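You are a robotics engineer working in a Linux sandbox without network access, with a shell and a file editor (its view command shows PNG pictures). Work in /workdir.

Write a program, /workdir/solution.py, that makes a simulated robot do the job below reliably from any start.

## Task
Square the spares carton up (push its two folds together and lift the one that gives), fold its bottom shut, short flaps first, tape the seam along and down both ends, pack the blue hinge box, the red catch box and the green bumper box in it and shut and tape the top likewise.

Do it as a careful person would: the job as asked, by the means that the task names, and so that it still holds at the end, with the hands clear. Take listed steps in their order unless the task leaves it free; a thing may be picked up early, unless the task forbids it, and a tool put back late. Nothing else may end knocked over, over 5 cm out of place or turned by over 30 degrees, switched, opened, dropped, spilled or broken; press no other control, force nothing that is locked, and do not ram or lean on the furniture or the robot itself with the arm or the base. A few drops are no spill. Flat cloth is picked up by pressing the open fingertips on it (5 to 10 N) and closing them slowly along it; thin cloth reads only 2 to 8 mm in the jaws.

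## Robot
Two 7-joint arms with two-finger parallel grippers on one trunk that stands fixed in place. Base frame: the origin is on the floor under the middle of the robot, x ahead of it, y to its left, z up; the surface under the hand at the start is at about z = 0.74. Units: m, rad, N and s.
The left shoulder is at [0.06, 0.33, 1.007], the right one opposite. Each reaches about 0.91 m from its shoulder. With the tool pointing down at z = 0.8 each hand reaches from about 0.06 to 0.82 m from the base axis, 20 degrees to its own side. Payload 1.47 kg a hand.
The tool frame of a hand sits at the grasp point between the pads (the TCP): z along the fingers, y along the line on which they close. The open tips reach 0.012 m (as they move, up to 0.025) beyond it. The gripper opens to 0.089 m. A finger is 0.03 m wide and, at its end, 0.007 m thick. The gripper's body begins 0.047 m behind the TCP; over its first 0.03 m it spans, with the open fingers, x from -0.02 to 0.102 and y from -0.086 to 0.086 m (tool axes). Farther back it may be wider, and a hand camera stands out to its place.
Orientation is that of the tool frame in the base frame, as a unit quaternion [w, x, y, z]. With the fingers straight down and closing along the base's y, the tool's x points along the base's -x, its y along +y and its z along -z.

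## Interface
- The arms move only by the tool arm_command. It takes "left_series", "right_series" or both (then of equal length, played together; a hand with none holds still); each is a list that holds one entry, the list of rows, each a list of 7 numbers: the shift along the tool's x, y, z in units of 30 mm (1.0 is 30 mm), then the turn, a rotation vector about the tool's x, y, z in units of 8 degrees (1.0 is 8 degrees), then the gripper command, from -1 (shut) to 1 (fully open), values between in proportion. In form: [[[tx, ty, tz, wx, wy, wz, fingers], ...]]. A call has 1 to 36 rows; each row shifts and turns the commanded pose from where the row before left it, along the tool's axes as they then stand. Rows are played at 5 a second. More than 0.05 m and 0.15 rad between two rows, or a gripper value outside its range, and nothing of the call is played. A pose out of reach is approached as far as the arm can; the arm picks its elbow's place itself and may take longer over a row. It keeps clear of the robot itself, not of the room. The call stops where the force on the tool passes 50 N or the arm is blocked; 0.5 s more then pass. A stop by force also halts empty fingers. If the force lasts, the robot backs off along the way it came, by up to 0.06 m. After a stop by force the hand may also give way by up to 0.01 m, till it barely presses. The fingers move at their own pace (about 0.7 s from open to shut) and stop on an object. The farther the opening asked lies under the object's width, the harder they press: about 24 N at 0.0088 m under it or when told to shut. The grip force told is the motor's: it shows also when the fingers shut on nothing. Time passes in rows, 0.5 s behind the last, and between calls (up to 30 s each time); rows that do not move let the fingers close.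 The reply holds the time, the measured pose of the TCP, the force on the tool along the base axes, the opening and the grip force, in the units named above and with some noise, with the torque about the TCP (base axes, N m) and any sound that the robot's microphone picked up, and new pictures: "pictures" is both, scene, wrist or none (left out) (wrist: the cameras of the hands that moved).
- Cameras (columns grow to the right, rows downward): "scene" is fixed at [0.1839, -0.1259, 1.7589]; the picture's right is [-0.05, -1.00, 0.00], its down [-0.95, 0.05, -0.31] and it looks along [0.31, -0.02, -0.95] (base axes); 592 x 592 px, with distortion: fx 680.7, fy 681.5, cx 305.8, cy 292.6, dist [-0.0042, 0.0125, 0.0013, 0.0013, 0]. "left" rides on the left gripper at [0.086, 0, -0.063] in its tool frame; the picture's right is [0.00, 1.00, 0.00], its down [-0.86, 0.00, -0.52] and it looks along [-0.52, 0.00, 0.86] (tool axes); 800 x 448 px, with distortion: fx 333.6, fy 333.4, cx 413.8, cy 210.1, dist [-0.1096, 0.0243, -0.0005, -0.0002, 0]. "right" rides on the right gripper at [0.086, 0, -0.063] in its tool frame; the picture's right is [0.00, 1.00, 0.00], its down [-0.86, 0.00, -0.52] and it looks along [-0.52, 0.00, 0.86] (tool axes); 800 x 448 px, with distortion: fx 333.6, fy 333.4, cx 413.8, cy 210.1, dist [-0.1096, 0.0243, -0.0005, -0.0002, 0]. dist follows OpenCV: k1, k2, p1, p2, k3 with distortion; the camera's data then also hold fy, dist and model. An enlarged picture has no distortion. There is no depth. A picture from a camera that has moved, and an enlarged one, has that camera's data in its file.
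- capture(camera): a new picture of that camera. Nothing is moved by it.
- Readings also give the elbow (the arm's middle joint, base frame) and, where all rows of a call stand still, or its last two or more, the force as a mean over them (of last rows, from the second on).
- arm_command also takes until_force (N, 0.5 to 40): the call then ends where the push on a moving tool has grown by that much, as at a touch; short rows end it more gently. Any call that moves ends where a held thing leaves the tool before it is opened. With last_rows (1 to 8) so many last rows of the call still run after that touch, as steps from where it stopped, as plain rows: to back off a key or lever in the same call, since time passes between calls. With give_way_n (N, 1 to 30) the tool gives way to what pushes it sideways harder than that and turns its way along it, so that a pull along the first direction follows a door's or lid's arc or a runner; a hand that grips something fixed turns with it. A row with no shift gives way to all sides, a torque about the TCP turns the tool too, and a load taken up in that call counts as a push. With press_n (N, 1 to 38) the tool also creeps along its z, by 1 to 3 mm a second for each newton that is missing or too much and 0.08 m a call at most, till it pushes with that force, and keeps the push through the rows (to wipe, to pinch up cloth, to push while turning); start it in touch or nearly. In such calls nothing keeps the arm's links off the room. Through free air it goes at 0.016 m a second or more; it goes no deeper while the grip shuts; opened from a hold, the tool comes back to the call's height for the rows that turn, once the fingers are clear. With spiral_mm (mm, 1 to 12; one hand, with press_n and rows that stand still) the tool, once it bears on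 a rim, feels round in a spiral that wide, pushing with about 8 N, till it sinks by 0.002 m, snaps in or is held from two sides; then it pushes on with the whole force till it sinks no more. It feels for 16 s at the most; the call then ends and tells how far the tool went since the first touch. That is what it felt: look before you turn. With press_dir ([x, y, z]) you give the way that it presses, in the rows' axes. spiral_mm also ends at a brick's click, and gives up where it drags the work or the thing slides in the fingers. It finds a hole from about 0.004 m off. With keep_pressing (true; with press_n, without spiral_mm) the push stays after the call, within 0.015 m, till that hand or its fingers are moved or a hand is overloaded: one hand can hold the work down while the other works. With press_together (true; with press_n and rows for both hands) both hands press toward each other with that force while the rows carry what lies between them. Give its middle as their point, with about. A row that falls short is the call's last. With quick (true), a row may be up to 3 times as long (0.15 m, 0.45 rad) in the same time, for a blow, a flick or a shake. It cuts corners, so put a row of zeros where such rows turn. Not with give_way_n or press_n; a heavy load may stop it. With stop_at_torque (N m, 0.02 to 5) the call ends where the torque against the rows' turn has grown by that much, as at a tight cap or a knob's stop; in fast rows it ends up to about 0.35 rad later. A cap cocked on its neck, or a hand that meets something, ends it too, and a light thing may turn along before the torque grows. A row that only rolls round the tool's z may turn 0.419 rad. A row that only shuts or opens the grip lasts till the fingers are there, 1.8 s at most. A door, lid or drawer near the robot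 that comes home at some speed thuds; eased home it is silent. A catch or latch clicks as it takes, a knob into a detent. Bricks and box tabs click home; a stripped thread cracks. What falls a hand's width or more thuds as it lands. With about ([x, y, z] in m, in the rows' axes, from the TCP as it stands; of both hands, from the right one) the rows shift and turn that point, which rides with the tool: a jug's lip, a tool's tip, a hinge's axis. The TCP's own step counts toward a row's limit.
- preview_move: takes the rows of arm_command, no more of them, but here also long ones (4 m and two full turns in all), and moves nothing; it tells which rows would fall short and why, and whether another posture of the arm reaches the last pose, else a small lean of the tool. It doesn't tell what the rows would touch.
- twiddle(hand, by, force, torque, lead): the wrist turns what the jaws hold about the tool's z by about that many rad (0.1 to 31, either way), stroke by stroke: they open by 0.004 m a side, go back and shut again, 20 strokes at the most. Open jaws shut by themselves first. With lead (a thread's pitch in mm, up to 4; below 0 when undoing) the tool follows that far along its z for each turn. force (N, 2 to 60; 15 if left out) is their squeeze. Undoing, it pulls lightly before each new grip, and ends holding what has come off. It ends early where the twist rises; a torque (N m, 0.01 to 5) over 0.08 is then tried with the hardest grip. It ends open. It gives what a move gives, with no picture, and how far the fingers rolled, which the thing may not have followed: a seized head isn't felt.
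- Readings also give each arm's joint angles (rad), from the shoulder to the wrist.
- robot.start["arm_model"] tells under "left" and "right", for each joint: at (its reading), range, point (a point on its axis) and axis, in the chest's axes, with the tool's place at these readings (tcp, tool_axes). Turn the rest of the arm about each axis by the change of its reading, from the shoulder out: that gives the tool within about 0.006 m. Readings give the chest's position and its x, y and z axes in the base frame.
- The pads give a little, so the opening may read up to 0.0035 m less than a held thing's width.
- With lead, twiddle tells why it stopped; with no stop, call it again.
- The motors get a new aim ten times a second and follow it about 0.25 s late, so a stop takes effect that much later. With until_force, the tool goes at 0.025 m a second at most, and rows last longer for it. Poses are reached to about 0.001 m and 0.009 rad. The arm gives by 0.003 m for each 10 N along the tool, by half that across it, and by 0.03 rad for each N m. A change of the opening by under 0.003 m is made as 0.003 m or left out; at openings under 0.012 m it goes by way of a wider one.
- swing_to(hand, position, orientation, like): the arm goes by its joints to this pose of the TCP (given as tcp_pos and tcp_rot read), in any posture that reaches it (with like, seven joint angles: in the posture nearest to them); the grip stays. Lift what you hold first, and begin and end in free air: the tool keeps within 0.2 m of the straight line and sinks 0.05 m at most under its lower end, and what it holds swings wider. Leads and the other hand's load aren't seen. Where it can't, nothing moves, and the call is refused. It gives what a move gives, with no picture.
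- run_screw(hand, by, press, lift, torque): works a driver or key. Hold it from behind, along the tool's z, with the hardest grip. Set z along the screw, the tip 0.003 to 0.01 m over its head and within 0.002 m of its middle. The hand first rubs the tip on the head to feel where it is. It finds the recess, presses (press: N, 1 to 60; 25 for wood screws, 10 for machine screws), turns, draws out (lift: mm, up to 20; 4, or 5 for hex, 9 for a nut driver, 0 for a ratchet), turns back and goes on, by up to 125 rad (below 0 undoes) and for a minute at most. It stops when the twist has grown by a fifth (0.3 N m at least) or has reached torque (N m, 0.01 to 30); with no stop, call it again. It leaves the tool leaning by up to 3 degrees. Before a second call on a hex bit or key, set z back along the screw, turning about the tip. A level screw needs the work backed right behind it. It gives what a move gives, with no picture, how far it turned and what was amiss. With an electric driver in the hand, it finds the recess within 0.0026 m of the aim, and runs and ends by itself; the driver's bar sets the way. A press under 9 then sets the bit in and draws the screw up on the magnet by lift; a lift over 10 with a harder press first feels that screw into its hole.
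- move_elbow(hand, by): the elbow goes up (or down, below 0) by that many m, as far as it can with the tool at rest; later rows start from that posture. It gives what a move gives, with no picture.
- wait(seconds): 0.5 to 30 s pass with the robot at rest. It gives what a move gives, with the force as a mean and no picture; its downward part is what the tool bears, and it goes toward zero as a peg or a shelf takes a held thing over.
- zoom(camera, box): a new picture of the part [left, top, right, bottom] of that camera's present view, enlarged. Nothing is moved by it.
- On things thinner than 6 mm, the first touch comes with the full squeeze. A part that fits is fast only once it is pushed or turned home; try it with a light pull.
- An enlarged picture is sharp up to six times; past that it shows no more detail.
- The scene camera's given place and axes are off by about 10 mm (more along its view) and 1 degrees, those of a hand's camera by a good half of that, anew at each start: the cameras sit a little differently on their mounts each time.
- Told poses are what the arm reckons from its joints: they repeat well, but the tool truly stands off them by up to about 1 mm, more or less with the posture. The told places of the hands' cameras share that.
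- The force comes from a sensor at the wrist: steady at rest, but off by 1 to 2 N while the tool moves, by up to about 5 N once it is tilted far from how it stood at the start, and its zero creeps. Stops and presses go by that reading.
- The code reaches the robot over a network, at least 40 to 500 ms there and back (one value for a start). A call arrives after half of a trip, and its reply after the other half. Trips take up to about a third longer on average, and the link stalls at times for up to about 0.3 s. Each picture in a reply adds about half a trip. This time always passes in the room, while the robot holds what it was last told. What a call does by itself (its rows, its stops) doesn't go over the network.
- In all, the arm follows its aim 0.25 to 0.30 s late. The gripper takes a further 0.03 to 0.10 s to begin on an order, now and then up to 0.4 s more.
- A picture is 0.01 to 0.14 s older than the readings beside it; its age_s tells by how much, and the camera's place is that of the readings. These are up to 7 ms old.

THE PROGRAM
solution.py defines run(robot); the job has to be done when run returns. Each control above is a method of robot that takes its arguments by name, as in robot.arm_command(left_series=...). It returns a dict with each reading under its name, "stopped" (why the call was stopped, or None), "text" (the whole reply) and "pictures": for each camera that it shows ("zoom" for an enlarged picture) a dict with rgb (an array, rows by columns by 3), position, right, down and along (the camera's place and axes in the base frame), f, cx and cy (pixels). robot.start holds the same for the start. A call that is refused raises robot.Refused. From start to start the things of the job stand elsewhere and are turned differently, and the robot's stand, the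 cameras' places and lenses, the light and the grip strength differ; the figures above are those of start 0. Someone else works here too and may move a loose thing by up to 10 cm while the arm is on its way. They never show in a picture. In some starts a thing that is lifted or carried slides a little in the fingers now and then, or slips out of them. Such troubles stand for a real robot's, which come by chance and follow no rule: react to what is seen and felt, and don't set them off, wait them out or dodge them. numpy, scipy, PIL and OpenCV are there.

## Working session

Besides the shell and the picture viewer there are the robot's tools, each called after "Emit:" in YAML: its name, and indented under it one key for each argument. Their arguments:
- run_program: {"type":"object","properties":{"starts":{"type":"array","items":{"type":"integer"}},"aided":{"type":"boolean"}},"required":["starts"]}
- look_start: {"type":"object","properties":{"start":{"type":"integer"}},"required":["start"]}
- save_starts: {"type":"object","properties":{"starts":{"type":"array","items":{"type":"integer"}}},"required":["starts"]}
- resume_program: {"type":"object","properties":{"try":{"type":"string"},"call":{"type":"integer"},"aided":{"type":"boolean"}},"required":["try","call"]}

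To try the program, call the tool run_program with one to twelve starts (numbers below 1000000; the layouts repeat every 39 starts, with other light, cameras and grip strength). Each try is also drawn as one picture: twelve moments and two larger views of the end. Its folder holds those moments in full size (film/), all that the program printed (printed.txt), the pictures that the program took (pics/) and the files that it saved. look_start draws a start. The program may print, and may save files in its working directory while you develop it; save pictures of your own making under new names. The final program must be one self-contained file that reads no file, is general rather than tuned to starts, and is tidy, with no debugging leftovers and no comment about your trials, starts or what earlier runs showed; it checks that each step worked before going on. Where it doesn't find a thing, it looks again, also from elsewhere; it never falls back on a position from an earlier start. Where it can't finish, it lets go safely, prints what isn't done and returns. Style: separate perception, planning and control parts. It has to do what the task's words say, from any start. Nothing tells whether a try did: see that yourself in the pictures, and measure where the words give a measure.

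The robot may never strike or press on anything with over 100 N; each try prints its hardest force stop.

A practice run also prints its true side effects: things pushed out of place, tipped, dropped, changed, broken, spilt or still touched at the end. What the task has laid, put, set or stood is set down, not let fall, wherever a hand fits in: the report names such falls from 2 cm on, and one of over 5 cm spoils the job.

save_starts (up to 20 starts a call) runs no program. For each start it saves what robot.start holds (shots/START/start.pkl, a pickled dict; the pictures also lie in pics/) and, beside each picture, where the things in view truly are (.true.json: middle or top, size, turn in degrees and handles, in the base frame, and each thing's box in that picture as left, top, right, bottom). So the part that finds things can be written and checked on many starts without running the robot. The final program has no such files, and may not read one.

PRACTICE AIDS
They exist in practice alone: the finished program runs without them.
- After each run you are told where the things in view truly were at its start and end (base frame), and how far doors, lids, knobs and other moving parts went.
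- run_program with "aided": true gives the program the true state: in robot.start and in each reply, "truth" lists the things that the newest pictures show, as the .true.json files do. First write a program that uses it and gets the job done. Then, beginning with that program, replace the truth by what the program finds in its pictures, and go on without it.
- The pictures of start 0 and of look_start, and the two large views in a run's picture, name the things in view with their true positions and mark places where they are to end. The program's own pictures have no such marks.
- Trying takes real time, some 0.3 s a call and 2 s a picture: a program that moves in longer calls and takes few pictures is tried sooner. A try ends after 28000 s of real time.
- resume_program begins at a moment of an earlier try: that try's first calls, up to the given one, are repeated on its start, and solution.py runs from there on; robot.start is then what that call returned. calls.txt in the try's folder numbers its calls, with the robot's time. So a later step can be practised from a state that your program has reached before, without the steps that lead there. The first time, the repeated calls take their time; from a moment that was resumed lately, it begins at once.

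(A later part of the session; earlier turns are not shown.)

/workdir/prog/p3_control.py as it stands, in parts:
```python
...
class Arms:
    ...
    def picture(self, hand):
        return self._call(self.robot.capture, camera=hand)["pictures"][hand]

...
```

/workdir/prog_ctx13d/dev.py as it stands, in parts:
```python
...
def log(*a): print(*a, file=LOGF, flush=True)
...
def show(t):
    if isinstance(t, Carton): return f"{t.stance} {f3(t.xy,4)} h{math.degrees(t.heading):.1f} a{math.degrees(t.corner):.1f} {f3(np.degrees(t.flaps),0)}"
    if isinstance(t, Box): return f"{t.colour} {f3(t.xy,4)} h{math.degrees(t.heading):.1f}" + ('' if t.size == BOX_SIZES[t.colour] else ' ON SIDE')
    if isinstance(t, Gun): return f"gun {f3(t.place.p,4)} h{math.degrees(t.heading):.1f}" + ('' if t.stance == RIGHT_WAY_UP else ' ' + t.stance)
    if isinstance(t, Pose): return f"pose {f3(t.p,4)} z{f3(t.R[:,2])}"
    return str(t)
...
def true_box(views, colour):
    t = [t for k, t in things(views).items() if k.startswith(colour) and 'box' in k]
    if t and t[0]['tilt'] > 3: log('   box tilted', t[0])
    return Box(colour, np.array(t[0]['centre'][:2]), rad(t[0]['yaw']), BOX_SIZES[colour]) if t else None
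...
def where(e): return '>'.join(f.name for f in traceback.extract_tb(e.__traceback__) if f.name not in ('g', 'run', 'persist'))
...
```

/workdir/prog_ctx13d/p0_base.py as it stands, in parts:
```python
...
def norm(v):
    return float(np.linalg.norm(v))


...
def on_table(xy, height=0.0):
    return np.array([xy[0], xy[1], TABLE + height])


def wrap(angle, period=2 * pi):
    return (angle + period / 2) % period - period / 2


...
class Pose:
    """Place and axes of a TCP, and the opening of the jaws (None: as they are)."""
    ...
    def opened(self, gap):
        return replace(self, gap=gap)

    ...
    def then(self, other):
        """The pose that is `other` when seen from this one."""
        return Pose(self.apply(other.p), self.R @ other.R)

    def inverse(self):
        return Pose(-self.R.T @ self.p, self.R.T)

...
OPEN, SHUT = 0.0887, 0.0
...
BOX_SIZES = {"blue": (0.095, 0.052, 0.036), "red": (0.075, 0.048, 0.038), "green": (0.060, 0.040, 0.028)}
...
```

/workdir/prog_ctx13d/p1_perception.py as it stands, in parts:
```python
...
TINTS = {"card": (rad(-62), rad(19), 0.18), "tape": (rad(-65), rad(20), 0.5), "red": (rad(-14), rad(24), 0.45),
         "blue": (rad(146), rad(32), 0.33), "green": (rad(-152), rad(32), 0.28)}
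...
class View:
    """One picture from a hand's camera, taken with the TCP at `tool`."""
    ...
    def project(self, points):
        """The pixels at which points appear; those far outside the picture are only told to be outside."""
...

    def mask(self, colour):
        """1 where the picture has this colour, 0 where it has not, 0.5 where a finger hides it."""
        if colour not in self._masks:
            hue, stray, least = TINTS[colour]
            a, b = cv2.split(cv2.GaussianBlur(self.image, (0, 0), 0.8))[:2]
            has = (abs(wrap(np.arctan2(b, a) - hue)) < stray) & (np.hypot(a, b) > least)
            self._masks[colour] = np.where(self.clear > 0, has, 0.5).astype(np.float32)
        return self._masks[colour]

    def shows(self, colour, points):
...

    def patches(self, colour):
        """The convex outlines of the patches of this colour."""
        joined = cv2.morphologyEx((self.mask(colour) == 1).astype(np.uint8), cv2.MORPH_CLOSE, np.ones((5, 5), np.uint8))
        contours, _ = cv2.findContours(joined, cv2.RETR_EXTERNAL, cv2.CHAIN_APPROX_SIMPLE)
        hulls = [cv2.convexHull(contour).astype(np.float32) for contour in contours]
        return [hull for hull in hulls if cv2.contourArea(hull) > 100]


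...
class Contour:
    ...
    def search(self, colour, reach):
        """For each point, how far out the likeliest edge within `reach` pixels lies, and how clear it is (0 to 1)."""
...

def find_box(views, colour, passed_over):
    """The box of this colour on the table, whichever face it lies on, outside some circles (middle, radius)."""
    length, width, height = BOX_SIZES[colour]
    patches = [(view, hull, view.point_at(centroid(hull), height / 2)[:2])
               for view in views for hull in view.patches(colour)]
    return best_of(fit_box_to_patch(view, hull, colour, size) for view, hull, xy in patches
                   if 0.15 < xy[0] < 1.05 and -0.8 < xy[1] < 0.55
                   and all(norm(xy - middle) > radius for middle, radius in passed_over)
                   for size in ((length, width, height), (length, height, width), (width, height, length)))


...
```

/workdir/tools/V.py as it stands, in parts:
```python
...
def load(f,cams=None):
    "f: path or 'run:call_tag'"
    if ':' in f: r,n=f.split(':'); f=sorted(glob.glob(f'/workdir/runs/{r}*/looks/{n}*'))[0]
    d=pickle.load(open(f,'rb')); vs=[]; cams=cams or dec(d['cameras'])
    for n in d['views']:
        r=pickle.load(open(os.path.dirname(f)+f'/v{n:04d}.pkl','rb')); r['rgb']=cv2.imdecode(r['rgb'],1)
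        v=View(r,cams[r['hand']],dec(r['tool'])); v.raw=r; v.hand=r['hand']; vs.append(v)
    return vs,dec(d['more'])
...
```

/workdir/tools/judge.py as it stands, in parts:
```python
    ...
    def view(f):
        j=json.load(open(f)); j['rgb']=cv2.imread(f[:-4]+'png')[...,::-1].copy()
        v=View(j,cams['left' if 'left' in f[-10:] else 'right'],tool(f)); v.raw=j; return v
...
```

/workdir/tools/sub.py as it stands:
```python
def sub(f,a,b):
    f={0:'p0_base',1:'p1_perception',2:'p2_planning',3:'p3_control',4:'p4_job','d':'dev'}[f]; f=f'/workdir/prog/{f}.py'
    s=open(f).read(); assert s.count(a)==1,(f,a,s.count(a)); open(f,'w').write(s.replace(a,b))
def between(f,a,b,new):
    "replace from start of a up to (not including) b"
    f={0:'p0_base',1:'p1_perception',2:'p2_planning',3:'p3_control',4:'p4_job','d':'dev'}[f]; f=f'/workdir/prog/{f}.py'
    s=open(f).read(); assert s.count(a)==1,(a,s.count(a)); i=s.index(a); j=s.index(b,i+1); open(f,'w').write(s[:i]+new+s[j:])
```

Emit:
resume_program:
  try: "102_start230"
  call: 106
  aided: true

```text
start 230: the program ran to its end; ended at 266 s after 15 calls; force stops 0; side effects: none; picture: runs/103_start230/film.png
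truly, at the start (base frame, m): spares carton middle [0.603, -0.096, 0.742], turned -149.0 degrees; blue hinge box middle [0.567, 0.09, 0.758], turned 87.0 degrees; spares carton inside top [0.58, -0.058, 0.813], turned -149.0 degrees; red catch box middle [0.656, 0.265, 0.759], turned -154.0 degrees; green bumper box middle [0.658, 0.154, 0.754], turned -126.0 degrees; spares carton left bottom flap middle [0.586, -0.01, 0.748], turned to 0.0 degrees (shut 90.0, open 0.0); spares carton front bottom flap middle [0.558, -0.022, 0.742], turned to 0.0 degrees (shut 90.0, open 0.0); spares carton back bottom flap middle [0.438, -0.094, 0.751], turned to 0.0 degrees (shut 90.0, open 0.0); spares carton right bottom flap middle [0.414, -0.112, 0.744], turned to -0.0 degrees (shut 90.0, open 0.0); spares carton back wall middle [0.482, -0.168, 0.751], turned to 178.0 degrees (shut 90.0, open 0.0); spares carton right wall middle [0.456, -0.183, 0.744], turned to 2.0 degrees (shut 90.0, open 0.0); spares carton left wall middle [0.628, -0.08, 0.748], turned to 2.0 degrees (shut 90.0, open 0.0); spares carton back top flap middle [0.527, -0.242, 0.751], turned to 0.0 degrees (shut 90.0, open 0.0); spares carton front top flap middle [0.647, -0.17, 0.742], turned to 0.0 degrees (shut 90.0, open 0.0); spares carton left top flap middle [0.671, -0.151, 0.748], turned to 0.0 degrees (shut 90.0, open 0.0)
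truly, at the end (base frame, m): spares carton middle [0.524, -0.022, 0.742], turned -109.0 degrees; blue hinge box middle [0.412, 0.322, 0.758], turned -125.0 degrees; spares carton inside top [0.482, -0.007, 0.813], turned -109.0 degrees; red catch box middle [0.65, 0.322, 0.759], turned -170.0 degrees; green bumper box middle [0.531, 0.321, 0.754], turned 55.0 degrees; spares carton right wall middle [0.47, -0.177, 0.772], turned to 24.9 degrees (shut 90.0, open 0.0); spares carton back wall middle [0.482, -0.141, 0.805], turned to 155.1 degrees (shut 90.0, open 0.0); spares carton left wall middle [0.536, 0.014, 0.775], turned to 24.9 degrees (shut 90.0, open 0.0); spares carton right bottom flap middle [0.392, -0.149, 0.771], turned to -0.0 degrees (shut 90.0, open 0.0); spares carton right top flap middle [0.547, -0.204, 0.771], turned to -0.1 degrees (shut 90.0, open 0.0); spares carton left bottom flap middle [0.458, 0.041, 0.775], turned to 0.3 degrees (shut 90.0, open 0.0); spares carton back bottom flap middle [0.4, -0.113, 0.805], turned to 0.0 degrees (shut 90.0, open 0.0); spares carton left top flap middle [0.614, -0.014, 0.775], turned to 0.0 degrees (shut 90.0, open 0.0); spares carton back top flap middle [0.563, -0.17, 0.804], turned to 0.5 degrees (shut 90.0, open 0.0); spares carton front bottom flap middle [0.442, 0.007, 0.742], turned to 0.0 degrees (shut 90.0, open 0.0); spares carton front top flap middle [0.605, -0.05, 0.742], turned to 0.1 degrees (shut 90.0, open 0.0)
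truly, parts that move: spares carton left bottom flap turns from 90 (shut) to 0 (open) degrees: 0 at the start, 0 to 0.5 on the way, 0.3 at the end; spares carton front bottom flap turns from 90 (shut) to 0 (open) degrees: 0 at the start, -0.1 to 0.1 on the way, 0 at the end; spares carton back bottom flap turns from 90 (shut) to 0 (open) degrees: 0 at the start, 0 to 0 on the way, 0 at the end; spares carton right bottom flap turns from 90 (shut) to 0 (open) degrees: -0 at the start, -0 to -0 on the way, -0 at the end; spares carton back wall turns from 90 (shut) to 0 (open) degrees: 178 at the start, 111.6 to 178 on the way, 155.1 at the end; spares carton right wall turns from 90 (shut) to 0 (open) degrees: 2 at the start, 2 to 68.4 on the way, 24.9 at the end; spares carton left wall turns from 90 (shut) to 0 (open) degrees: 2 at the start, 2 to 68.4 on the way, 24.9 at the end; spares carton back top flap turns from 90 (shut) to 0 (open) degrees: 0 at the start, 0 to 0.6 on the way, 0.5 at the end
finished @121
```

```bash
cd /workdir && cat $(ls -d runs/* | tail -1)/log.txt | cut -c1-400
```

```text
[107] 240s x8 |l F(-0.2,-0.1,-0.4) |r F(-0.1,-0.0,-0.2)
[108] 242s x9 |l F(-0.2,0.0,-0.3) |r F(-0.1,0.1,0.0)
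[109] 244s x6 |l F(-0.1,0.2,-0.5)
[110] 246s x5 |l F(0.2,0.3,-0.3)
dz 0.004 tcp (0.0006,-0.0004,0.0036) gap 0.0496 M [0.0, 0.07, -0.02]
[111] 248s x4 |l F(-0.3,0.1,-0.1)
dz 0.003 tcp (0.0005,-0.0003,0.0026) gap 0.0496 M [-0.03, 0.06, -0.01]
[112] 249s x4 |l F(-0.4,0.2,-0.3)
dz 0.002 tcp (0.0008,-0.0003,0.0017) gap 0.0496 M [-0.05, 0.07, -0.02]
[113] 250s x4 |l F(-0.3,0.2,-0.3)
dz 0.001 tcp (0.0004,-0.0004,0.0007) gap 0.0496 M [-0.04, 0.06, -0.02]
[114] 252s x4 |l F(0.0,-0.3,1.0)
dz 0.0 tcp (0.0005,-0.0004,0.0002) gap 0.0496 M [-0.03, 0.03, -0.01]
[115] 254s x4 |l F(0.1,-0.8,2.6)
dz -0.001 tcp (0.0005,-0.0004,0.0002) gap 0.0496 M [-0.03, 0.01, -0.01]
[116] 255s x4 |l F(-0.0,-1.5,4.4) e(0,1,2)
dz -0.002 tcp (0.0008,-0.0004,-0.0001) gap 0.0499 M [-0.03, 0.06, -0.02]
[117] 257s x7 |l F(-0.4,0.1,-0.5)
[118] 260s x12 |l F(0.1,-0.5,1.6)
None (0.0006,-0.0001,0.0002)
clock: 260.2
left_tcp_pos: [0.5657, 0.1018, 0.7691]
left_tcp_rot: [0.217, 0.756, 0.537, -0.304]
left_ft_force: [-0.5, 0.1, 1.6]
left_moment: [-0.08, 0.05, -0.04]
left_finger_gap: 0.0496
left_gripper_force: 0.0
left_joint angles: [-0.298, 0.777, 0.559, 1.799, 0.494, 0.869, 1.021]
left_elbow: [0.2949, 0.3731, 1.1849]
right_tcp_pos: [0.4492, -0.2294, 0.8643]
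right_tcp_rot: [-0.214, 0.962, -0.163, 0.036]
right_ft_force: [0.0, 0.1, -0.2]
right_moment: [-0.01, 0.0, -0.01]
right_finger_gap: 0.0647
right_gripper_force: 0.1
right_joint angles: [0.616, -0.171, -0.497, 2.606, 0.6, 0.571, -0.037]
right_elbow: [0.0711, -0.3531, 1.3041]
left joints allow a turn about the tool's z of: [4.887, -2.269]
chest position: [-0.0, 0.0001, 1.0072]
chest axes: [[1.0, 0.0, 0.0001], [0.0, 1.0, 0.0], [-0.0001, 0.0, 1.0]]
[119] 262s x7 |l F(-0.1,0.1,-0.5)
[120] 266s x16 |l F(1.5,0.1,2.3) e(-14,1,0) |r F(-0.3,0.1,-0.3) e(12,-0,1) !! stopped in row 14 (left hand): touch
met something (-0.0005,-0.0041,0.0003)
clock: 265.8
left_tcp_pos: [0.5646, 0.0978, 0.7692]
left_tcp_rot: [0.217, 0.757, 0.536, -0.304]
left_ft_force: [-0.4, -1.4, 2.3]
left_moment: [-0.13, 0.02, -0.01]
left_finger_gap: 0.0496
left_gripper_force: 0.2
left_joint angles: [-0.284, 0.773, 0.55, 1.801, 0.506, 0.866, 1.016]
left_elbow: [0.2951, 0.3701, 1.1859]
right_tcp_pos: [0.4509, -0.224, 0.8144]
right_tcp_rot: [-0.214, 0.962, -0.163, 0.036]
right_ft_force: [0.2, 0.2, -0.3]
right_moment: [-0.01, 0.02, 0.0]
right_finger_gap: 0.0647
right_gripper_force: 0.2
right_joint angles: [0.67, 0.009, -0.503, 2.588, 0.908, 0.497, -0.297]
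right_elbow: [0.114, -0.32, 1.3002]
left joints allow a turn about the tool's z of: [4.887, -2.269]
right joints allow a turn about the tool's z of: [3.316, -2.793]
chest position: [-0.0001, 0.0001, 1.0072]
chest axes: [[1.0, 0.0, 0.0001], [0.0, 1.0, 0.0], [-0.0001, 0.0, 1.0]]
stopped in row 14 (left hand): the force on the tool changed by as much as was asked; the commanded pose now lies on the row's line, as far along as the tool got
   snap riw=25 baw=155 lew=25 ribf=-0 ritf=-0 lebf=0 babf=0 letf=0 batf=0 frbf=0 frtf=0
FINISHED
end @121 cpu 0
```

```bash
cd /workdir && cat > tools/tabz.py <<'EOF'
import glob,re
for f in sorted(glob.glob('runs/*/log.txt')):
    n=int(f.split('/')[1][:3])
    if n<71: continue
    L=open(f).read().split('\n')
    for i,l in enumerate(L):
        if l.startswith('-- lift_fold'):
            rows=[x for x in L[i+1:i+12] if x.startswith('[')]
            k=[j for j,x in enumerate(rows) if ' x10 ' in x or ' x9 ' in x or ' x11 ' in x]
            out=[]
            for x in rows:
                m=re.findall(r'\|(.) F\(([-\d.]+),([-\d.]+),([-\d.]+)\)',x)
                nrow=re.search(r' x(\d+)',x)
                if nrow and int(nrow.group(1))==2 and len(m)==2 and abs(float(m[0][1]))<1.2: out.append(f"{float(m[0][3]):4.1f}/{float(m[1][3]):4.1f}")
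            print(f.split('/')[1],' '.join(out[:4]))
            break
EOF
python3 tools/tabz.py | column -c 200 | head -60
```

```text
bash: column: command not found
Exception ignored on flushing sys.stdout:
BrokenPipeError: [Errno 32] Broken pipe
```

```bash
cd /workdir && python3 tools/tabz.py | cut -c5- | sed 's/start//' | paste - - - | head -60
```

```text
117  0.0/ 0.0  2.5/ 4.0  2.7/ 4.0	118  0.1/-0.2  1.8/ 2.7  2.3/ 2.7	119  0.6/ 0.2  2.4/ 2.6  2.7/ 2.7
122  0.1/-0.2  1.5/ 3.0  4.1/ 2.6  2.5/ 3.0	123  0.0/ 0.1  1.8/ 4.4  2.4/ 3.0	125 -0.2/ 0.2  2.1/ 5.1  2.5/ 3.2
126  0.3/ 0.0  2.1/ 4.1  4.3/ 0.7  3.0/ 3.3	127  0.2/ 0.0  0.1/ 2.3  1.8/ 2.6  4.4/ 2.5	128 -0.4/ 0.1  2.1/ 4.2  2.2/ 4.2
129  0.3/-0.2  1.5/ 3.3  4.1/ 3.2	130  0.0/ 0.2  2.5/ 2.5	131  0.2/-0.2  0.2/ 3.9  3.3/ 2.9
132 -0.1/ 0.0  1.9/ 2.4	133 -0.5/ 0.0  1.2/ 3.1  2.1/ 3.1	134 -0.1/ 0.3  0.2/ 4.5  3.7/ 3.5
135  0.2/ 1.1  3.1/ 3.0	136  0.3/ 0.0  2.7/ 0.7  3.0/ 5.0  3.0/ 3.0	138  0.8/-0.3  1.5/ 4.7  4.5/ 2.8  3.1/ 2.6
139  0.1/ 0.2  0.0/ 4.5  3.3/ 4.4	141  0.6/ 0.3  1.6/ 2.9  4.8/ 3.0  3.2/ 3.1	142  0.1/ 0.6  2.1/ 2.7  2.8/ 2.8
143  0.0/ 0.0  1.3/ 3.3  2.4/ 3.1	145  0.0/-0.9  0.8/ 4.2  2.5/ 2.4	146  0.0/ 0.6  2.3/ 3.3
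147  0.4/ 0.0  0.1/ 2.7  3.9/ 2.6	149 -0.1/-0.2  1.2/ 2.9  4.3/ 2.4  2.6/ 2.4	150 -0.1/ 0.2  1.9/ 5.4  2.5/ 1.0  2.6/ 2.8
151  0.0/-0.2  0.7/ 2.3  3.7/ 2.2	152  0.3/ 0.2  2.6/ 3.8	179 -0.2/ 0.4  2.4/ 3.0
120  0.1/-0.1  2.5/ 3.6  2.4/ 4.4	153 -0.2/-0.6  1.1/ 1.5  2.1/ 2.4	154 -0.1/ 0.2  2.2/ 2.9
155 -0.2/ 0.2  1.9/ 3.2	161 -0.2/-0.1  2.9/ 3.4  2.1/ 4.8	196  0.4/ 0.1  2.2/ 2.9
197 -0.1/ 0.4  2.1/ 4.4	199  0.7/ 0.0  2.4/ 2.8	202  0.3/ 0.3  2.8/ 3.8
215  0.0/-0.1  1.1/ 2.0  4.1/ 2.3  2.4/ 2.3	222  0.0/ 0.2  2.3/ 1.8  2.5/ 5.5  2.7/ 0.8	226 -0.1/ 0.1  0.2/ 1.7  3.5/ 2.6
195 -0.2/ 0.1 -0.2/ 3.7  2.4/ 3.6	198 -0.1/ 0.0  2.2/ 1.9  2.3/ 2.4	200  0.3/ 0.3  1.8/ 4.4  4.5/ 4.3  2.9/ 4.2
201  0.1/ 0.4  0.2/ 2.3  3.7/ 2.3	203  0.4/ 0.2  2.0/ 2.5	215 -0.4/ 0.1  1.9/ 3.0
204  0.2/-0.6  2.5/ 4.5  2.7/ 0.0  2.5/ 2.8	205  0.0/-0.2  2.1/ 3.8  2.5/ 2.7	206 -0.4/ 0.2  0.9/ 1.6  2.2/ 3.0  2.1/ 5.1
207  0.2/ 0.9  1.8/ 3.5  4.3/ 3.5  2.9/ 3.4	208 -0.1/-0.3  0.2/ 2.5  3.2/ 2.7	209 -0.1/ 0.4  1.9/ 2.8
210  0.0/ 0.0  2.3/ 3.1	224 -0.2/-0.2  1.6/ 2.2  2.3/ 2.4	211  0.2/ 0.2  2.6/ 2.7  2.7/ 3.6
212 -0.3/ 0.6  0.4/ 2.6  4.0/ 2.8	213  0.6/ 0.9  2.6/ 2.5  2.8/ 2.4	214  0.5/-0.3  1.3/ 2.6  2.8/ 2.6
216  0.1/ 0.0  1.8/ 1.6  4.0/ 5.9  2.6/ 1.1	217 -0.3/ 0.9 -0.1/ 3.8  2.9/ 3.7	218  0.1/-0.3  2.5/ 2.1  2.4/ 2.4  2.4/ 3.0
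219  0.1/ 0.2  2.2/ 3.8	230  2.3/-0.1  2.5/ 2.7	
```

```bash
cd /workdir && cat tools/V.py tools/P.py tools/evb.py; cat runs/101_start230/pics/144_left.json; ls runs/102_start230/looks | grep find_box | tail -22
```

```text
# offline perception test helpers
exec(open('/workdir/tools/P.py').read())
import time,sys,os
def f3(v, n=3): return '(' + ','.join(('%.' + str(n) + 'f') % x for x in v) + ')'
_d=open('/workdir/prog/dev.py').read()
exec(_d[_d.index('def show('):_d.index('class Spy')]+_d[_d.index('def things('):_d.index('SPY = None')]+_d[_d.index('def enc('):_d.index('def keep(')]+_d[_d.index('def diff('):_d.index('def watched(')])
from scipy.optimize import least_squares
log=print
def load(f,cams=None):
    "f: path or 'run:call_tag'"
    if ':' in f: r,n=f.split(':'); f=sorted(glob.glob(f'/workdir/runs/{r}*/looks/{n}*'))[0]
    d=pickle.load(open(f,'rb')); vs=[]; cams=cams or dec(d['cameras'])
    for n in d['views']:
        r=pickle.load(open(os.path.dirname(f)+f'/v{n:04d}.pkl','rb')); r['rgb']=cv2.imdecode(r['rgb'],1)
        v=View(r,cams[r['hand']],dec(r['tool'])); v.raw=r; v.hand=r['hand']; vs.append(v)
    return vs,dec(d['more'])
def draw(v,thing,colour,scale=2,pad=25):
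    im=cv2.resize(v.raw['rgb'][...,::-1].copy(),None,fx=scale,fy=scale,interpolation=cv2.INTER_CUBIC)
    im=(255*(im/255.)**.7).astype('u1')
    c=Contour(v,thing.blocks()); s=c.support(colour)
    for p,k in zip(c.pixels,s): cv2.circle(im,tuple(((p+.5)*scale*16-8).astype(int)),16,(0,int(255*k),int(255*(1-k))),-1,cv2.LINE_AA,4)
    if len(c.pixels)==0: return im
    lo=np.maximum(c.pixels.min(0)-pad,0).astype(int)*scale; hi=(c.pixels.max(0)+pad).astype(int)*scale
    return im[lo[1]:hi[1],lo[0]:hi[0]]
def sheet(ims,cols,size=560,out='/workdir/out/m.png'):
    T=[]
    for im in ims:
        k=min(1,size/max(im.shape[:2])); im=cv2.resize(im,None,fx=k,fy=k,interpolation=cv2.INTER_AREA); t=np.zeros((size,size,3),'u1'); t[:im.shape[0],:im.shape[1]]=im[:size,:size]; T.append(t)
    while len(T)%cols: T.append(T[0]*0)
    cv2.imwrite(out,np.vstack([np.hstack(T[i:i+cols]) for i in range(0,len(T),cols)]))
def err(c,t): 
    d=np.c_[t.along,t.across][:2].T@(c.xy-t.xy)*1000
    return f"d{f3(d,1)} h{math.degrees(wrap(c.heading-t.heading)):.1f} a{math.degrees(c.corner-t.corner):.1f}/{math.degrees(t.corner):.0f} fl{f3(np.degrees(c.flaps-t.flaps)[:4],0)}"
import glob,pickle,numpy as np,json
exec(''.join(open(f).read() for f in sorted(glob.glob('/workdir/prog/p[0-9]*.py'))))
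def start(n): return pickle.load(open(f'/workdir/shots/{n}/start.pkl','rb'))
def models(n):
    s=start(n); return {h:ArmModel(s,h) for h in HANDS}
def margin(m,pose,near=None):
    "largest outward shift that is still reached, joint leeway, joints"
    best=-99
    for lw in (0.08,0.06,0.04,0.03,0.02,0.01,0,-0.01,-0.02,-0.04):
        w=pose.p-pose.R[:,2]*0.25
        j,e=m.posture(pose.moved(unit(w-m.shoulder)*lw),*([] if near is None else [near]))
        if e<1e-3: best=lw; break
    j,e=m.posture(pose,*([] if near is None else [near]))
    return best,round(min((j-m.low).min(),(m.high-j).min()),2),np.round(j,2)
exec(open('/workdir/tools/V.py').read())
from multiprocessing import Pool
def one(f):
    try: vs,m=load(f)
    except Exception as e: return None
    if len(m['args'])!=2: return None
    colour,circ=m['args']; t=true_box(vs,colour); t0=time.time()
    b,s=find_box(vs,colour,circ)
    e=norm(b.xy-t.xy)*1000 if b and t else -1
    h=abs(math.degrees(wrap(b.heading-t.heading,pi))) if b and t else -1
    return f.split('/')[-3]+':'+f.split('/')[-1][:4],colour,len(vs),round(s,2),round(e,1),round(h,1),b and b.size!=BOX_SIZES[colour],t is not None,round(time.time()-t0,1)
fs=sorted(glob.glob('/workdir/runs/0[56]*/looks/*find_box_[0-9]*'))
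R=[r for r in Pool(2).map(one,fs) if r]
print(len(R),'mean s',np.mean([r[3] for r in R]).round(2),'max t',max(r[-1] for r in R))
for r in R:
    if r[3]<.6 or r[4]>4 or r[5]>3 or r[6] or not r[7]: print(*r)
{"position": [0.4595, 0.1808, 1.221], "right": [0.002, -1.0, 0.0004], "down": [-1.0, -0.002, 0.0042], "along": [-0.0042, -0.0004, -1.0], "f": 333.6, "cx": 413.8, "cy": 210.1, "fy": 333.4, "dist": [-0.1096, 0.0243, -0.0005, -0.0002, 0], "model": "radial", "age_s": 0.053}0024_find_box_again_17.pkl
0028_find_box_again_20.pkl
0031_find_box_again_22.pkl
0040_find_box_again_24.pkl
0043_find_box_again_26.pkl
0046_find_box_again_28.pkl
0055_find_box_again_30.pkl
0059_find_box_again_32.pkl
0062_find_box_again_34.pkl
0071_find_box_again_36.pkl
0117_find_box_48.pkl
0117_find_box_49.pkl
0117_find_box_50.pkl
0120_find_box_53.pkl
0123_find_box_56.pkl
0126_find_box_59.pkl
0137_find_box_65.pkl
0137_find_box_66.pkl
0137_find_box_67.pkl
0140_find_box_70.pkl
0143_find_box_73.pkl
0146_find_box_76.pkl
```

```bash
cd /workdir && cat > tools/g230.py <<'EOF'
exec(open('/workdir/tools/V.py').read())
vs,m=load('102_start230:0126_find_box')
cam=vs[0].camera; print(cam)
def fromfile(run,n,hand='left',cam=cam):
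    j=json.load(open(f'/workdir/runs/{run}/pics/{n:03d}_{hand}.json')); j['rgb']=cv2.imread(f'/workdir/runs/{run}/pics/{n:03d}_{hand}.png')[...,::-1].copy()
    Rc=np.column_stack([j['right'],j['down'],j['along']]); v0=vs[0]
    rel=v0.told.inverse().then(v0.tool); tool=Pose(np.array(j['position']),Rc).then(rel).opened(OPEN)
    v=View(j,cam,tool); v.raw=j; return v
if __name__=='__main__':
    V=[fromfile('101_start230',n) for n in (134,140,144,150)]+[load('102_start230:'+k)[0][0] for k in ('0120_find_box','0123_find_box','0126_find_box')]
    ims=[]
    for i,v in enumerate(V):
        b,s=find_box([v],'green',[]); print(i,show(b),round(s,2))
        c=v.project(on_table([0.428,0.322] if i<4 else [0.531,0.321],0.014)).astype(int)
        crop=lambda im: cv2.resize(im[c[1]-45:c[1]+45,c[0]-45:c[0]+45],None,fx=2.4,fy=2.4,interpolation=cv2.INTER_NEAREST)
        pad=lambda im: cv2.copyMakeBorder(im,0,60,0,0,cv2.BORDER_CONSTANT)
        ims.append(np.vstack([crop(pad(v.raw['rgb'][...,::-1].copy())),crop(pad(cv2.cvtColor((v.mask('green')*255).astype('u1'),cv2.COLOR_GRAY2BGR)))]))
    cv2.imwrite('/workdir/out/m.png',np.hstack(ims))
EOF
python3 tools/g230.py
```

```text
Camera(grey=array([ 0.05034715, -0.07404307], dtype=float32), mount=array([-0.00500311, -0.00584327,  0.00758748, -0.01177487,  0.01635594,
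       -0.0016963 ]))
0 green (0.4519,0.3012) h162.1 ON SIDE 0.18
1 green (0.4459,0.3018) h134.1 0.14
2 green (0.4423,0.3085) h76.6 ON SIDE 0.23
3 green (0.4549,0.3046) h128.0 ON SIDE 0.19
4 None 0.0
5 green (0.5341,0.3146) h61.3 0.38
6 green (0.5299,0.3232) h54.9 0.89
```

View /workdir/out/m.png

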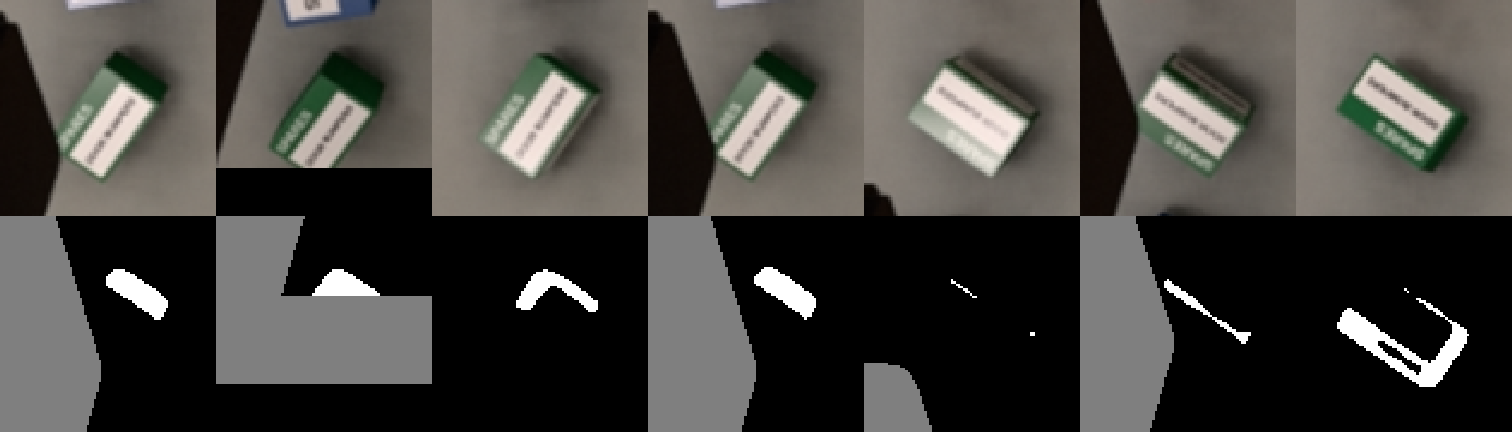

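```bash
cd /workdir && sed -n 1,160p prog/p2_planning.py
```

```text
# ======================================================================================
# Planning: the arms' kinematics
# ======================================================================================

USUAL_POSTURE = np.array([0.0, 0.3, 0.0, 1.6, 0.0, 1.2, 0.0])


class ArmModel:
    """Tells which poses an arm reaches, and which way round its wrist has to turn to get there."""

    def __init__(self, start, hand):
        data = start["arm_model"][hand]
        origin, chest = np.array(start["chest position"]), np.array(start["chest axes"])
        self.zero = np.array(data["at"])
        self.low, self.high = np.array(data["range"]).T
        self.low[5] = -0.35  # the arm does not follow a line on which its wrist would flip over
        self.points = origin + np.array(data["point"]) @ chest
        self.axes = np.array([unit(axis) for axis in data["axis"]]) @ chest
        x, _, z = np.array(data["tool_axes"]) @ chest
        self.tool = Pose(origin + np.array(data["tcp"]) @ chest, frame(z, x))
        self.shoulder = self.points[0]

    def chain(self, joints):
        """The tool's pose, and a point on each joint's axis and that axis."""
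        turn, shift = np.eye(3), np.zeros(3)
        points, axes = np.empty((7, 3)), np.empty((7, 3))
        for i, angle in enumerate(joints - self.zero):
            points[i], axes[i] = turn @ self.points[i] + shift, turn @ self.axes[i]
            step = rotation(axes[i] * angle)
            turn, shift = step @ turn, step @ (shift - points[i]) + points[i]
        return Pose(turn @ self.tool.p + shift, turn @ self.tool.R), points, axes

    def solve(self, goal, joints, rounds=50):
        """The joint angles for `goal` that are found from `joints`, elbow high, and the error that is left."""
        for i in range(rounds):
            tool, points, axes = self.chain(joints)
            error = np.r_[goal.p - tool.p, 0.3 * rotation_vector(goal.R @ tool.R.T)]
            jacobian = np.vstack([np.cross(axes, tool.p - points).T, 0.3 * axes.T])
            inverse = jacobian.T @ np.linalg.inv(jacobian @ jacobian.T + 1e-4 * np.eye(6))
            step = inverse @ error * min(1.0, 0.1 / (norm(error) + 1e-9))
            if i < 0.7 * rounds:
                wish = np.maximum(0, self.low + 0.4 - joints) - np.maximum(0, joints - self.high + 0.4)
                wish[:3] += 0.5 * np.cross(axes[:3], points[3] - points[:3])[:, 2]
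                step += wish - inverse @ jacobian @ wish
            joints = np.clip(joints + step * min(1.0, 0.4 / (abs(step).max() + 1e-9)), self.low, self.high)
        return joints, norm(error)

    def posture(self, goal, near=USUAL_POSTURE):
        """The best joint angles for `goal` near the given ones, and the error that is left."""
        def cost(solution):
            joints, error = solution
            leeway = min(0.3, (joints - self.low).min(), (self.high - joints).min())
            return 1000 * error + abs(joints - near) @ [1, 1, 1, 1, 0.7, 0.5, 0.2] - 5 * leeway
        return min((self.solve(goal, np.r_[near[:4], np.clip(near[4] + roll, -3, 3), near[5], twist])
                    for roll in (0, 1.5, -1.5) for twist in (-2, 0, 2)), key=cost)

    def reaches(self, goal, leeway=0.025):
        """Whether `goal` is in reach, with some length of arm and some turn of the joints to spare."""
        joints, error = self.posture(goal.moved(unit(goal.p - self.shoulder) * leeway))
        return error < 1e-3 and min((joints - self.low).min(), (self.high - joints).min()) > 0.15

    def reaches_easily(self, goal):
        """Whether it reaches `goal` with its wrist well bent, where a short move needs no wide turn of a joint."""
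        joints, _ = self.posture(goal)
        return joints[5] > 0.3 and abs(joints[4]) < 2.0 and self.reaches(goal)

    def follows(self, path):
        """Whether the arm gets down to the first pose, and from each to the next, without a change of posture."""
        joints, _ = self.posture(path[0])
        for pose in [path[0].moved(Z * HOVER)] + path:
            joints, error = self.solve(pose, joints)
            if error > 1e-3 or min((joints - self.low).min(), (self.high - joints).min()) < 0.15:
                return False
        return True

    def within_reach(self, goal):
        """`goal`, drawn in toward the shoulder if the arm is too short for it."""
        inward = unit((self.shoulder - goal.p) * [1, 1, 0])
        while norm(goal.backed(0.2).p - self.shoulder) > 0.62 and not self.reaches(goal, 0.01):
            goal = goal.moved(inward * 0.03)
        return goal

    def transit(self, start, goal, joints, goal_joints):
        """Rows along the straight line to `goal`, turned as the joints would turn the tool; or None."""
        count, shift = 2, goal.p - start.p
        while count < 100:
            rows = [Pose(start.p + shift * s, self.chain(joints + (goal_joints - joints) * s)[0].R, goal.gap)
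                    for s in np.arange(1, count) / count] + [goal]
            turns = [norm(rotation_vector(a.R.T @ b.R)) for a, b in zip([start] + rows, rows)]
            if norm(shift) / count < 0.045 and max(turns) < 0.14:
                return rows
            count += 1 + count // 6
        return None


def is_contorted(joints, planned):
    """Whether the wrist has gone round the other way than planned, or the shoulder has wound itself up."""
    return abs(joints[4] - planned[4]) > 2.5 or abs(joints[0] - joints[2]) > 2.6


# ======================================================================================
# Planning: where the work is done, and where to look from
# ======================================================================================

# The carton's places: at each of them both arms reach all that they have to do there.
FOR_SQUARING = Carton(LYING, np.array([0.525, -0.03]), rad(-109), FLAT_CORNER)
FOR_TURNING = Carton(LYING, np.array([0.50, -0.06]), rad(-102))
FOR_TAPING = Carton(BOTTOM_UP, np.array([0.44, -0.18]), rad(-127))
HOVER = 0.10  # the height above a grasp from which the hand takes a last look
LOOK_BEARING = {"left": rad(75), "right": rad(-60)}
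ASIDE = {"left": Pose(np.array([0.34, 0.47, 1.12]), leaning(-X, 0.0), OPEN),
         "right": Pose(np.array([0.40, -0.42, 1.06]), leaning(-X, 0.0), OPEN)}


def look_pose(target, bearing, out, up):
    """The pose whose camera, `out` from the target toward `bearing` and `up` above it, looks at it."""
    axes = leaning(-level(bearing), math.atan2(out, up) - CAMERA_PITCH)
    return Pose(target + level(bearing) * out + Z * up - axes @ CAMERA_PLACE, axes, OPEN)


def looks_at(target, turn=0.0, out=0.27, up=0.33):
    """Poses for both hands to look at something from either side; `turn` brings them round toward the robot."""
    target = np.clip(target, [0.38, -0.25, TABLE], [0.58, 0.1, 1.0])
    return {hand: look_pose(target, LOOK_BEARING[hand] - SIDE[hand] * turn, out, up) for hand in HANDS}


def overviews(ahead):
    """Poses from which the two cameras see the table from above, `ahead` of the robot."""
    return {hand: look_pose(on_table([ahead, y]), 0.0, 0.0, 0.48) for hand, y in (("left", 0.18), ("right", -0.33))}


# ======================================================================================
# Planning: the carton
# ======================================================================================

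SQUEEZE_GAP, CLAMP_GAP, STRADDLE_GAP = 0.05, 0.06, 0.065
CLAMP_SLOPE = rad(35)


def next_slide(carton):
    """The flat carton after one more slide toward the place for squaring; a wide turn takes two."""
    turn = wrap(FOR_SQUARING.heading - carton.heading)
    heading = carton.heading + (turn if abs(turn) < rad(60) else turn / 2)
    return replace(FOR_SQUARING, xy=(FOR_SQUARING.middle - level(heading) * WIDTH / 2)[:2], heading=heading)


def drag_path(carton, goal, hand, model):
    """A hand's waypoints for sliding the carton to `goal`, pressed flat under the shut fingertips of both."""
    carton = replace(carton, corner=FLAT_CORNER)
    turn = wrap(goal.heading - carton.heading)
    skew = -pi / 2 - turn / 2 - carton.heading  # keeps the hands side by side all the way
    spread = 1 / max(abs(cos(skew)) / 0.14, abs(sin(skew)) / 0.10)
    stages = [(carton.middle, carton.heading)]
    stages += [(goal.middle, carton.heading + turn * s) for s in np.linspace(0, 1, 2 + int(abs(turn) / rad(10)))]
    spots = [middle + level(heading + skew) * SIDE[hand] * spread + Z * 0.012 for middle, heading in stages]
    ahead, camera = level(SIDE[hand] * rad(25)), level(-SIDE[hand] * rad(20))
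    paths = [[fingertips_at(spot, leaning(ahead, lean, camera), SHUT) for spot in spots]
             for lean in np.radians([22, 8, 35, -6, -20, 48])]
```

```bash
cd /workdir && cp -r prog prog_ctx14a && python3 - <<'EOF'
exec(open('/workdir/tools/sub.py').read())
sub(1,'''    def mask(self, colour):
        """1 where the picture has this colour, 0 where it has not, 0.5 where a finger hides it."""
        if colour not in self._masks:
            hue, stray, least = TINTS[colour]
            a, b = cv2.split(cv2.GaussianBlur(self.image, (0, 0), 0.8))[:2]
            has = (abs(wrap(np.arctan2(b, a) - hue)) < stray) & (np.hypot(a, b) > least)
            self._masks[colour] = np.where(self.clear > 0, has, 0.5).astype(np.float32)
        return self._masks[colour]
''','''    def mask(self, colour, strength=1.0):
        """1 where the picture has this colour, 0 where it has not, 0.5 where a finger hides it."""
        if (colour, strength) not in self._masks:
            hue, stray, least = TINTS[colour]
            a, b = cv2.split(cv2.GaussianBlur(self.image, (0, 0), 0.8))[:2]
            has = (abs(wrap(np.arctan2(b, a) - hue)) < stray) & (np.hypot(a, b) > least * strength)
            self._masks[colour, strength] = np.where(self.clear > 0, has, 0.5).astype(np.float32)
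        return self._masks[colour, strength]
''')
sub(1,'''    def patches(self, colour):
        """The convex outlines of the patches of this colour."""
        joined = cv2.morphologyEx((self.mask(colour) == 1).astype(np.uint8), cv2.MORPH_CLOSE, np.ones((5, 5), np.uint8))
        contours, _ = cv2.findContours(joined, cv2.RETR_EXTERNAL, cv2.CHAIN_APPROX_SIMPLE)
''','''    def patches(self, colour, strength=1.0):
        """The convex outlines of the patches of this colour; with a lower `strength`, of paler ones too."""
        has = (self.mask(colour, strength) == 1).astype(np.uint8)
        joined = cv2.morphologyEx(has, cv2.MORPH_CLOSE, np.ones((5, 5), np.uint8))
        contours, _ = cv2.findContours(joined, cv2.RETR_EXTERNAL, cv2.CHAIN_APPROX_SIMPLE)
''')
sub(1,'''def find_box(views, colour, passed_over):''','''def find_box(views, colour, passed_over, strength=1.0):''')
sub(1,'''for view in views for hull in view.patches(colour)]''','''for view in views for hull in view.patches(colour, strength)]''')
EOF
cat > tools/g231.py <<'EOF'
__name__='x'
exec(open('/workdir/tools/g230.py').read())
V=[fromfile('101_start230',n) for n in (134,140,144,150)]+[load('102_start230:'+k)[0][0] for k in ('0120_find_box','0123_find_box','0126_find_box')]
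rows=[]
for st in (0.6,0.45,0.3):
    ims=[]
    for i,v in enumerate(V):
        t0=time.time(); b,s=find_box([v],'green',[],st); print(st,i,show(b),round(s,2),len(v.patches('green',st)),round(time.time()-t0,1))
        c=v.project(on_table([0.428,0.322] if i<4 else [0.531,0.321],0.014)).astype(int)
        crop=lambda im: cv2.resize(im[c[1]-45:c[1]+45,c[0]-45:c[0]+45],None,fx=1.6,fy=1.6,interpolation=cv2.INTER_NEAREST)
        pad=lambda im: cv2.copyMakeBorder(im,0,60,0,0,cv2.BORDER_CONSTANT)
        ims.append(crop(pad(cv2.cvtColor((v.mask('green',st)*255).astype('u1'),cv2.COLOR_GRAY2BGR))))
    rows.append(np.hstack(ims))
cv2.imwrite('/workdir/out/m.png',np.vstack(rows))
EOF
python3 tools/g231.py
```

```text
Camera(grey=array([ 0.05034715, -0.07404307], dtype=float32), mount=array([-0.00500311, -0.00584327,  0.00758748, -0.01177487,  0.01635594,
       -0.0016963 ]))
0.6 0 green (0.4378,0.3138) h55.2 ON SIDE 0.48 1 0.6
0.6 1 green (0.4463,0.3017) h134.5 0.13 1 0.5
0.6 2 green (0.4255,0.3241) h143.3 0.51 1 0.4
0.6 3 green (0.4388,0.3131) h49.6 ON SIDE 0.43 1 0.3
0.6 4 None 0.0 0 0.0
0.6 5 green (0.5341,0.3145) h61.4 0.45 2 0.8
0.6 6 green (0.5300,0.3233) h54.9 0.85 1 0.5
0.45 0 green (0.4237,0.3217) h145.6 0.77 1 0.6
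0.45 1 green (0.4539,0.3128) h3.7 0.13 1 0.5
0.45 2 green (0.4252,0.3242) h144.2 0.66 1 0.3
0.45 3 green (0.4235,0.3217) h145.3 0.77 1 0.3
0.45 4 green (0.5314,0.3147) h50.8 0.26 1 0.3
0.45 5 green (0.5191,0.3246) h54.6 0.61 1 0.4
0.45 6 green (0.5300,0.3233) h54.9 0.83 1 0.4
0.3 0 green (0.4237,0.3217) h145.7 0.75 1 0.4
0.3 1 green (0.4540,0.3127) h3.8 0.13 1 0.3
0.3 2 green (0.4251,0.3243) h144.2 0.65 1 0.4
0.3 3 green (0.4235,0.3217) h145.3 0.75 1 0.5
0.3 4 green (0.5315,0.3151) h53.8 0.44 1 0.4
0.3 5 green (0.5192,0.3246) h54.5 0.59 1 0.3
0.3 6 green (0.5300,0.3233) h54.9 0.81 1 0.3
```

```bash
cd /workdir && nproc && cat > tools/evb2.py <<'EOF'
exec(open('/workdir/tools/V.py').read())
from multiprocessing import Pool
def one(f):
    try: vs,m=load(f)
    except Exception as e: return []
    if len(m['args'])!=2: return []
    colour,circ=m['args']; out=[]
    for v in vs:
        t=true_box([v],colour)
        r=[f.split('/')[-3]+':'+str(v.picture['n']),colour,t is not None]
        for st in (1.0,0.4):
            if st<1 and r[3]>.55: r+=[0,-1,0,0,0]; continue
            t0=time.time(); b,s=find_box([v],colour,circ,st)
            e=norm(b.xy-t.xy)*1000 if b and t else -1
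            r+=[round(s,2),round(e,1),int(bool(b) and b.size!=BOX_SIZES[colour]),len(v.patches(colour,st)),round(time.time()-t0,1)]
        out.append(r)
    return out
fs=sorted(glob.glob('/workdir/runs/*/looks/0015_find_box_[0-9]*'))
fs=[f for f in fs if int(f.split('/')[-3][:3])>=int(sys.argv[1])][::int(sys.argv[2])]
print(len(fs))
R=sum(Pool(2).map(one,fs),[])
pickle.dump(R,open('/workdir/out/evb2.pkl','wb'))
print(len(R),'views; second pass',sum(r[3]<=.55 for r in R),'time max',max(r[-1] for r in R),'mean',np.mean([r[-1] for r in R if r[3]<=.55]).round(2), 'most patches',max(r[-2] for r in R))
print('rescued',sum(r[8]>.55 and 0<=r[9]<8 for r in R))
for r in R:
    if r[8]>.35 and r[8]>r[3] and not 0<=r[9]<8: print(*r)
EOF
timeout 550 python3 tools/evb2.py 92 2
```

```text
2
35
210 views; second pass 112 time max 3.6 mean 0.65 most patches 11
rescued 18
093_start203:6 blue True 0.39 29.4 0 2 0.3 0.49 28.9 0 3 0.8
093_start203:11 blue True 0.0 -1 0 0 0.0 0.39 460.0 0 5 1.1
094_start204:12 blue True 0.46 23.2 0 1 0.4 0.47 23.2 0 7 1.3
094_start205:12 red True 0.54 11.5 0 1 0.5 0.67 10.7 0 2 0.7
094_start208:12 green True 0.0 -1 0 0 0.0 0.39 13.6 0 1 0.5
094_start210:11 blue True 0.0 -1 0 0 0.0 0.38 611.3 0 2 0.5
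100_start211:12 blue True 0.2 35.1 0 1 0.4 0.36 17.3 0 1 0.4
100_start211:9 green True 0.37 27.6 0 1 0.4 0.38 27.3 0 1 0.5
100_start212:12 red True 0.38 11.9 0 4 1.4 0.43 13.7 0 3 1.5
100_start217:9 red True 0.36 18.6 0 1 0.5 0.46 11.6 0 2 1.1
```

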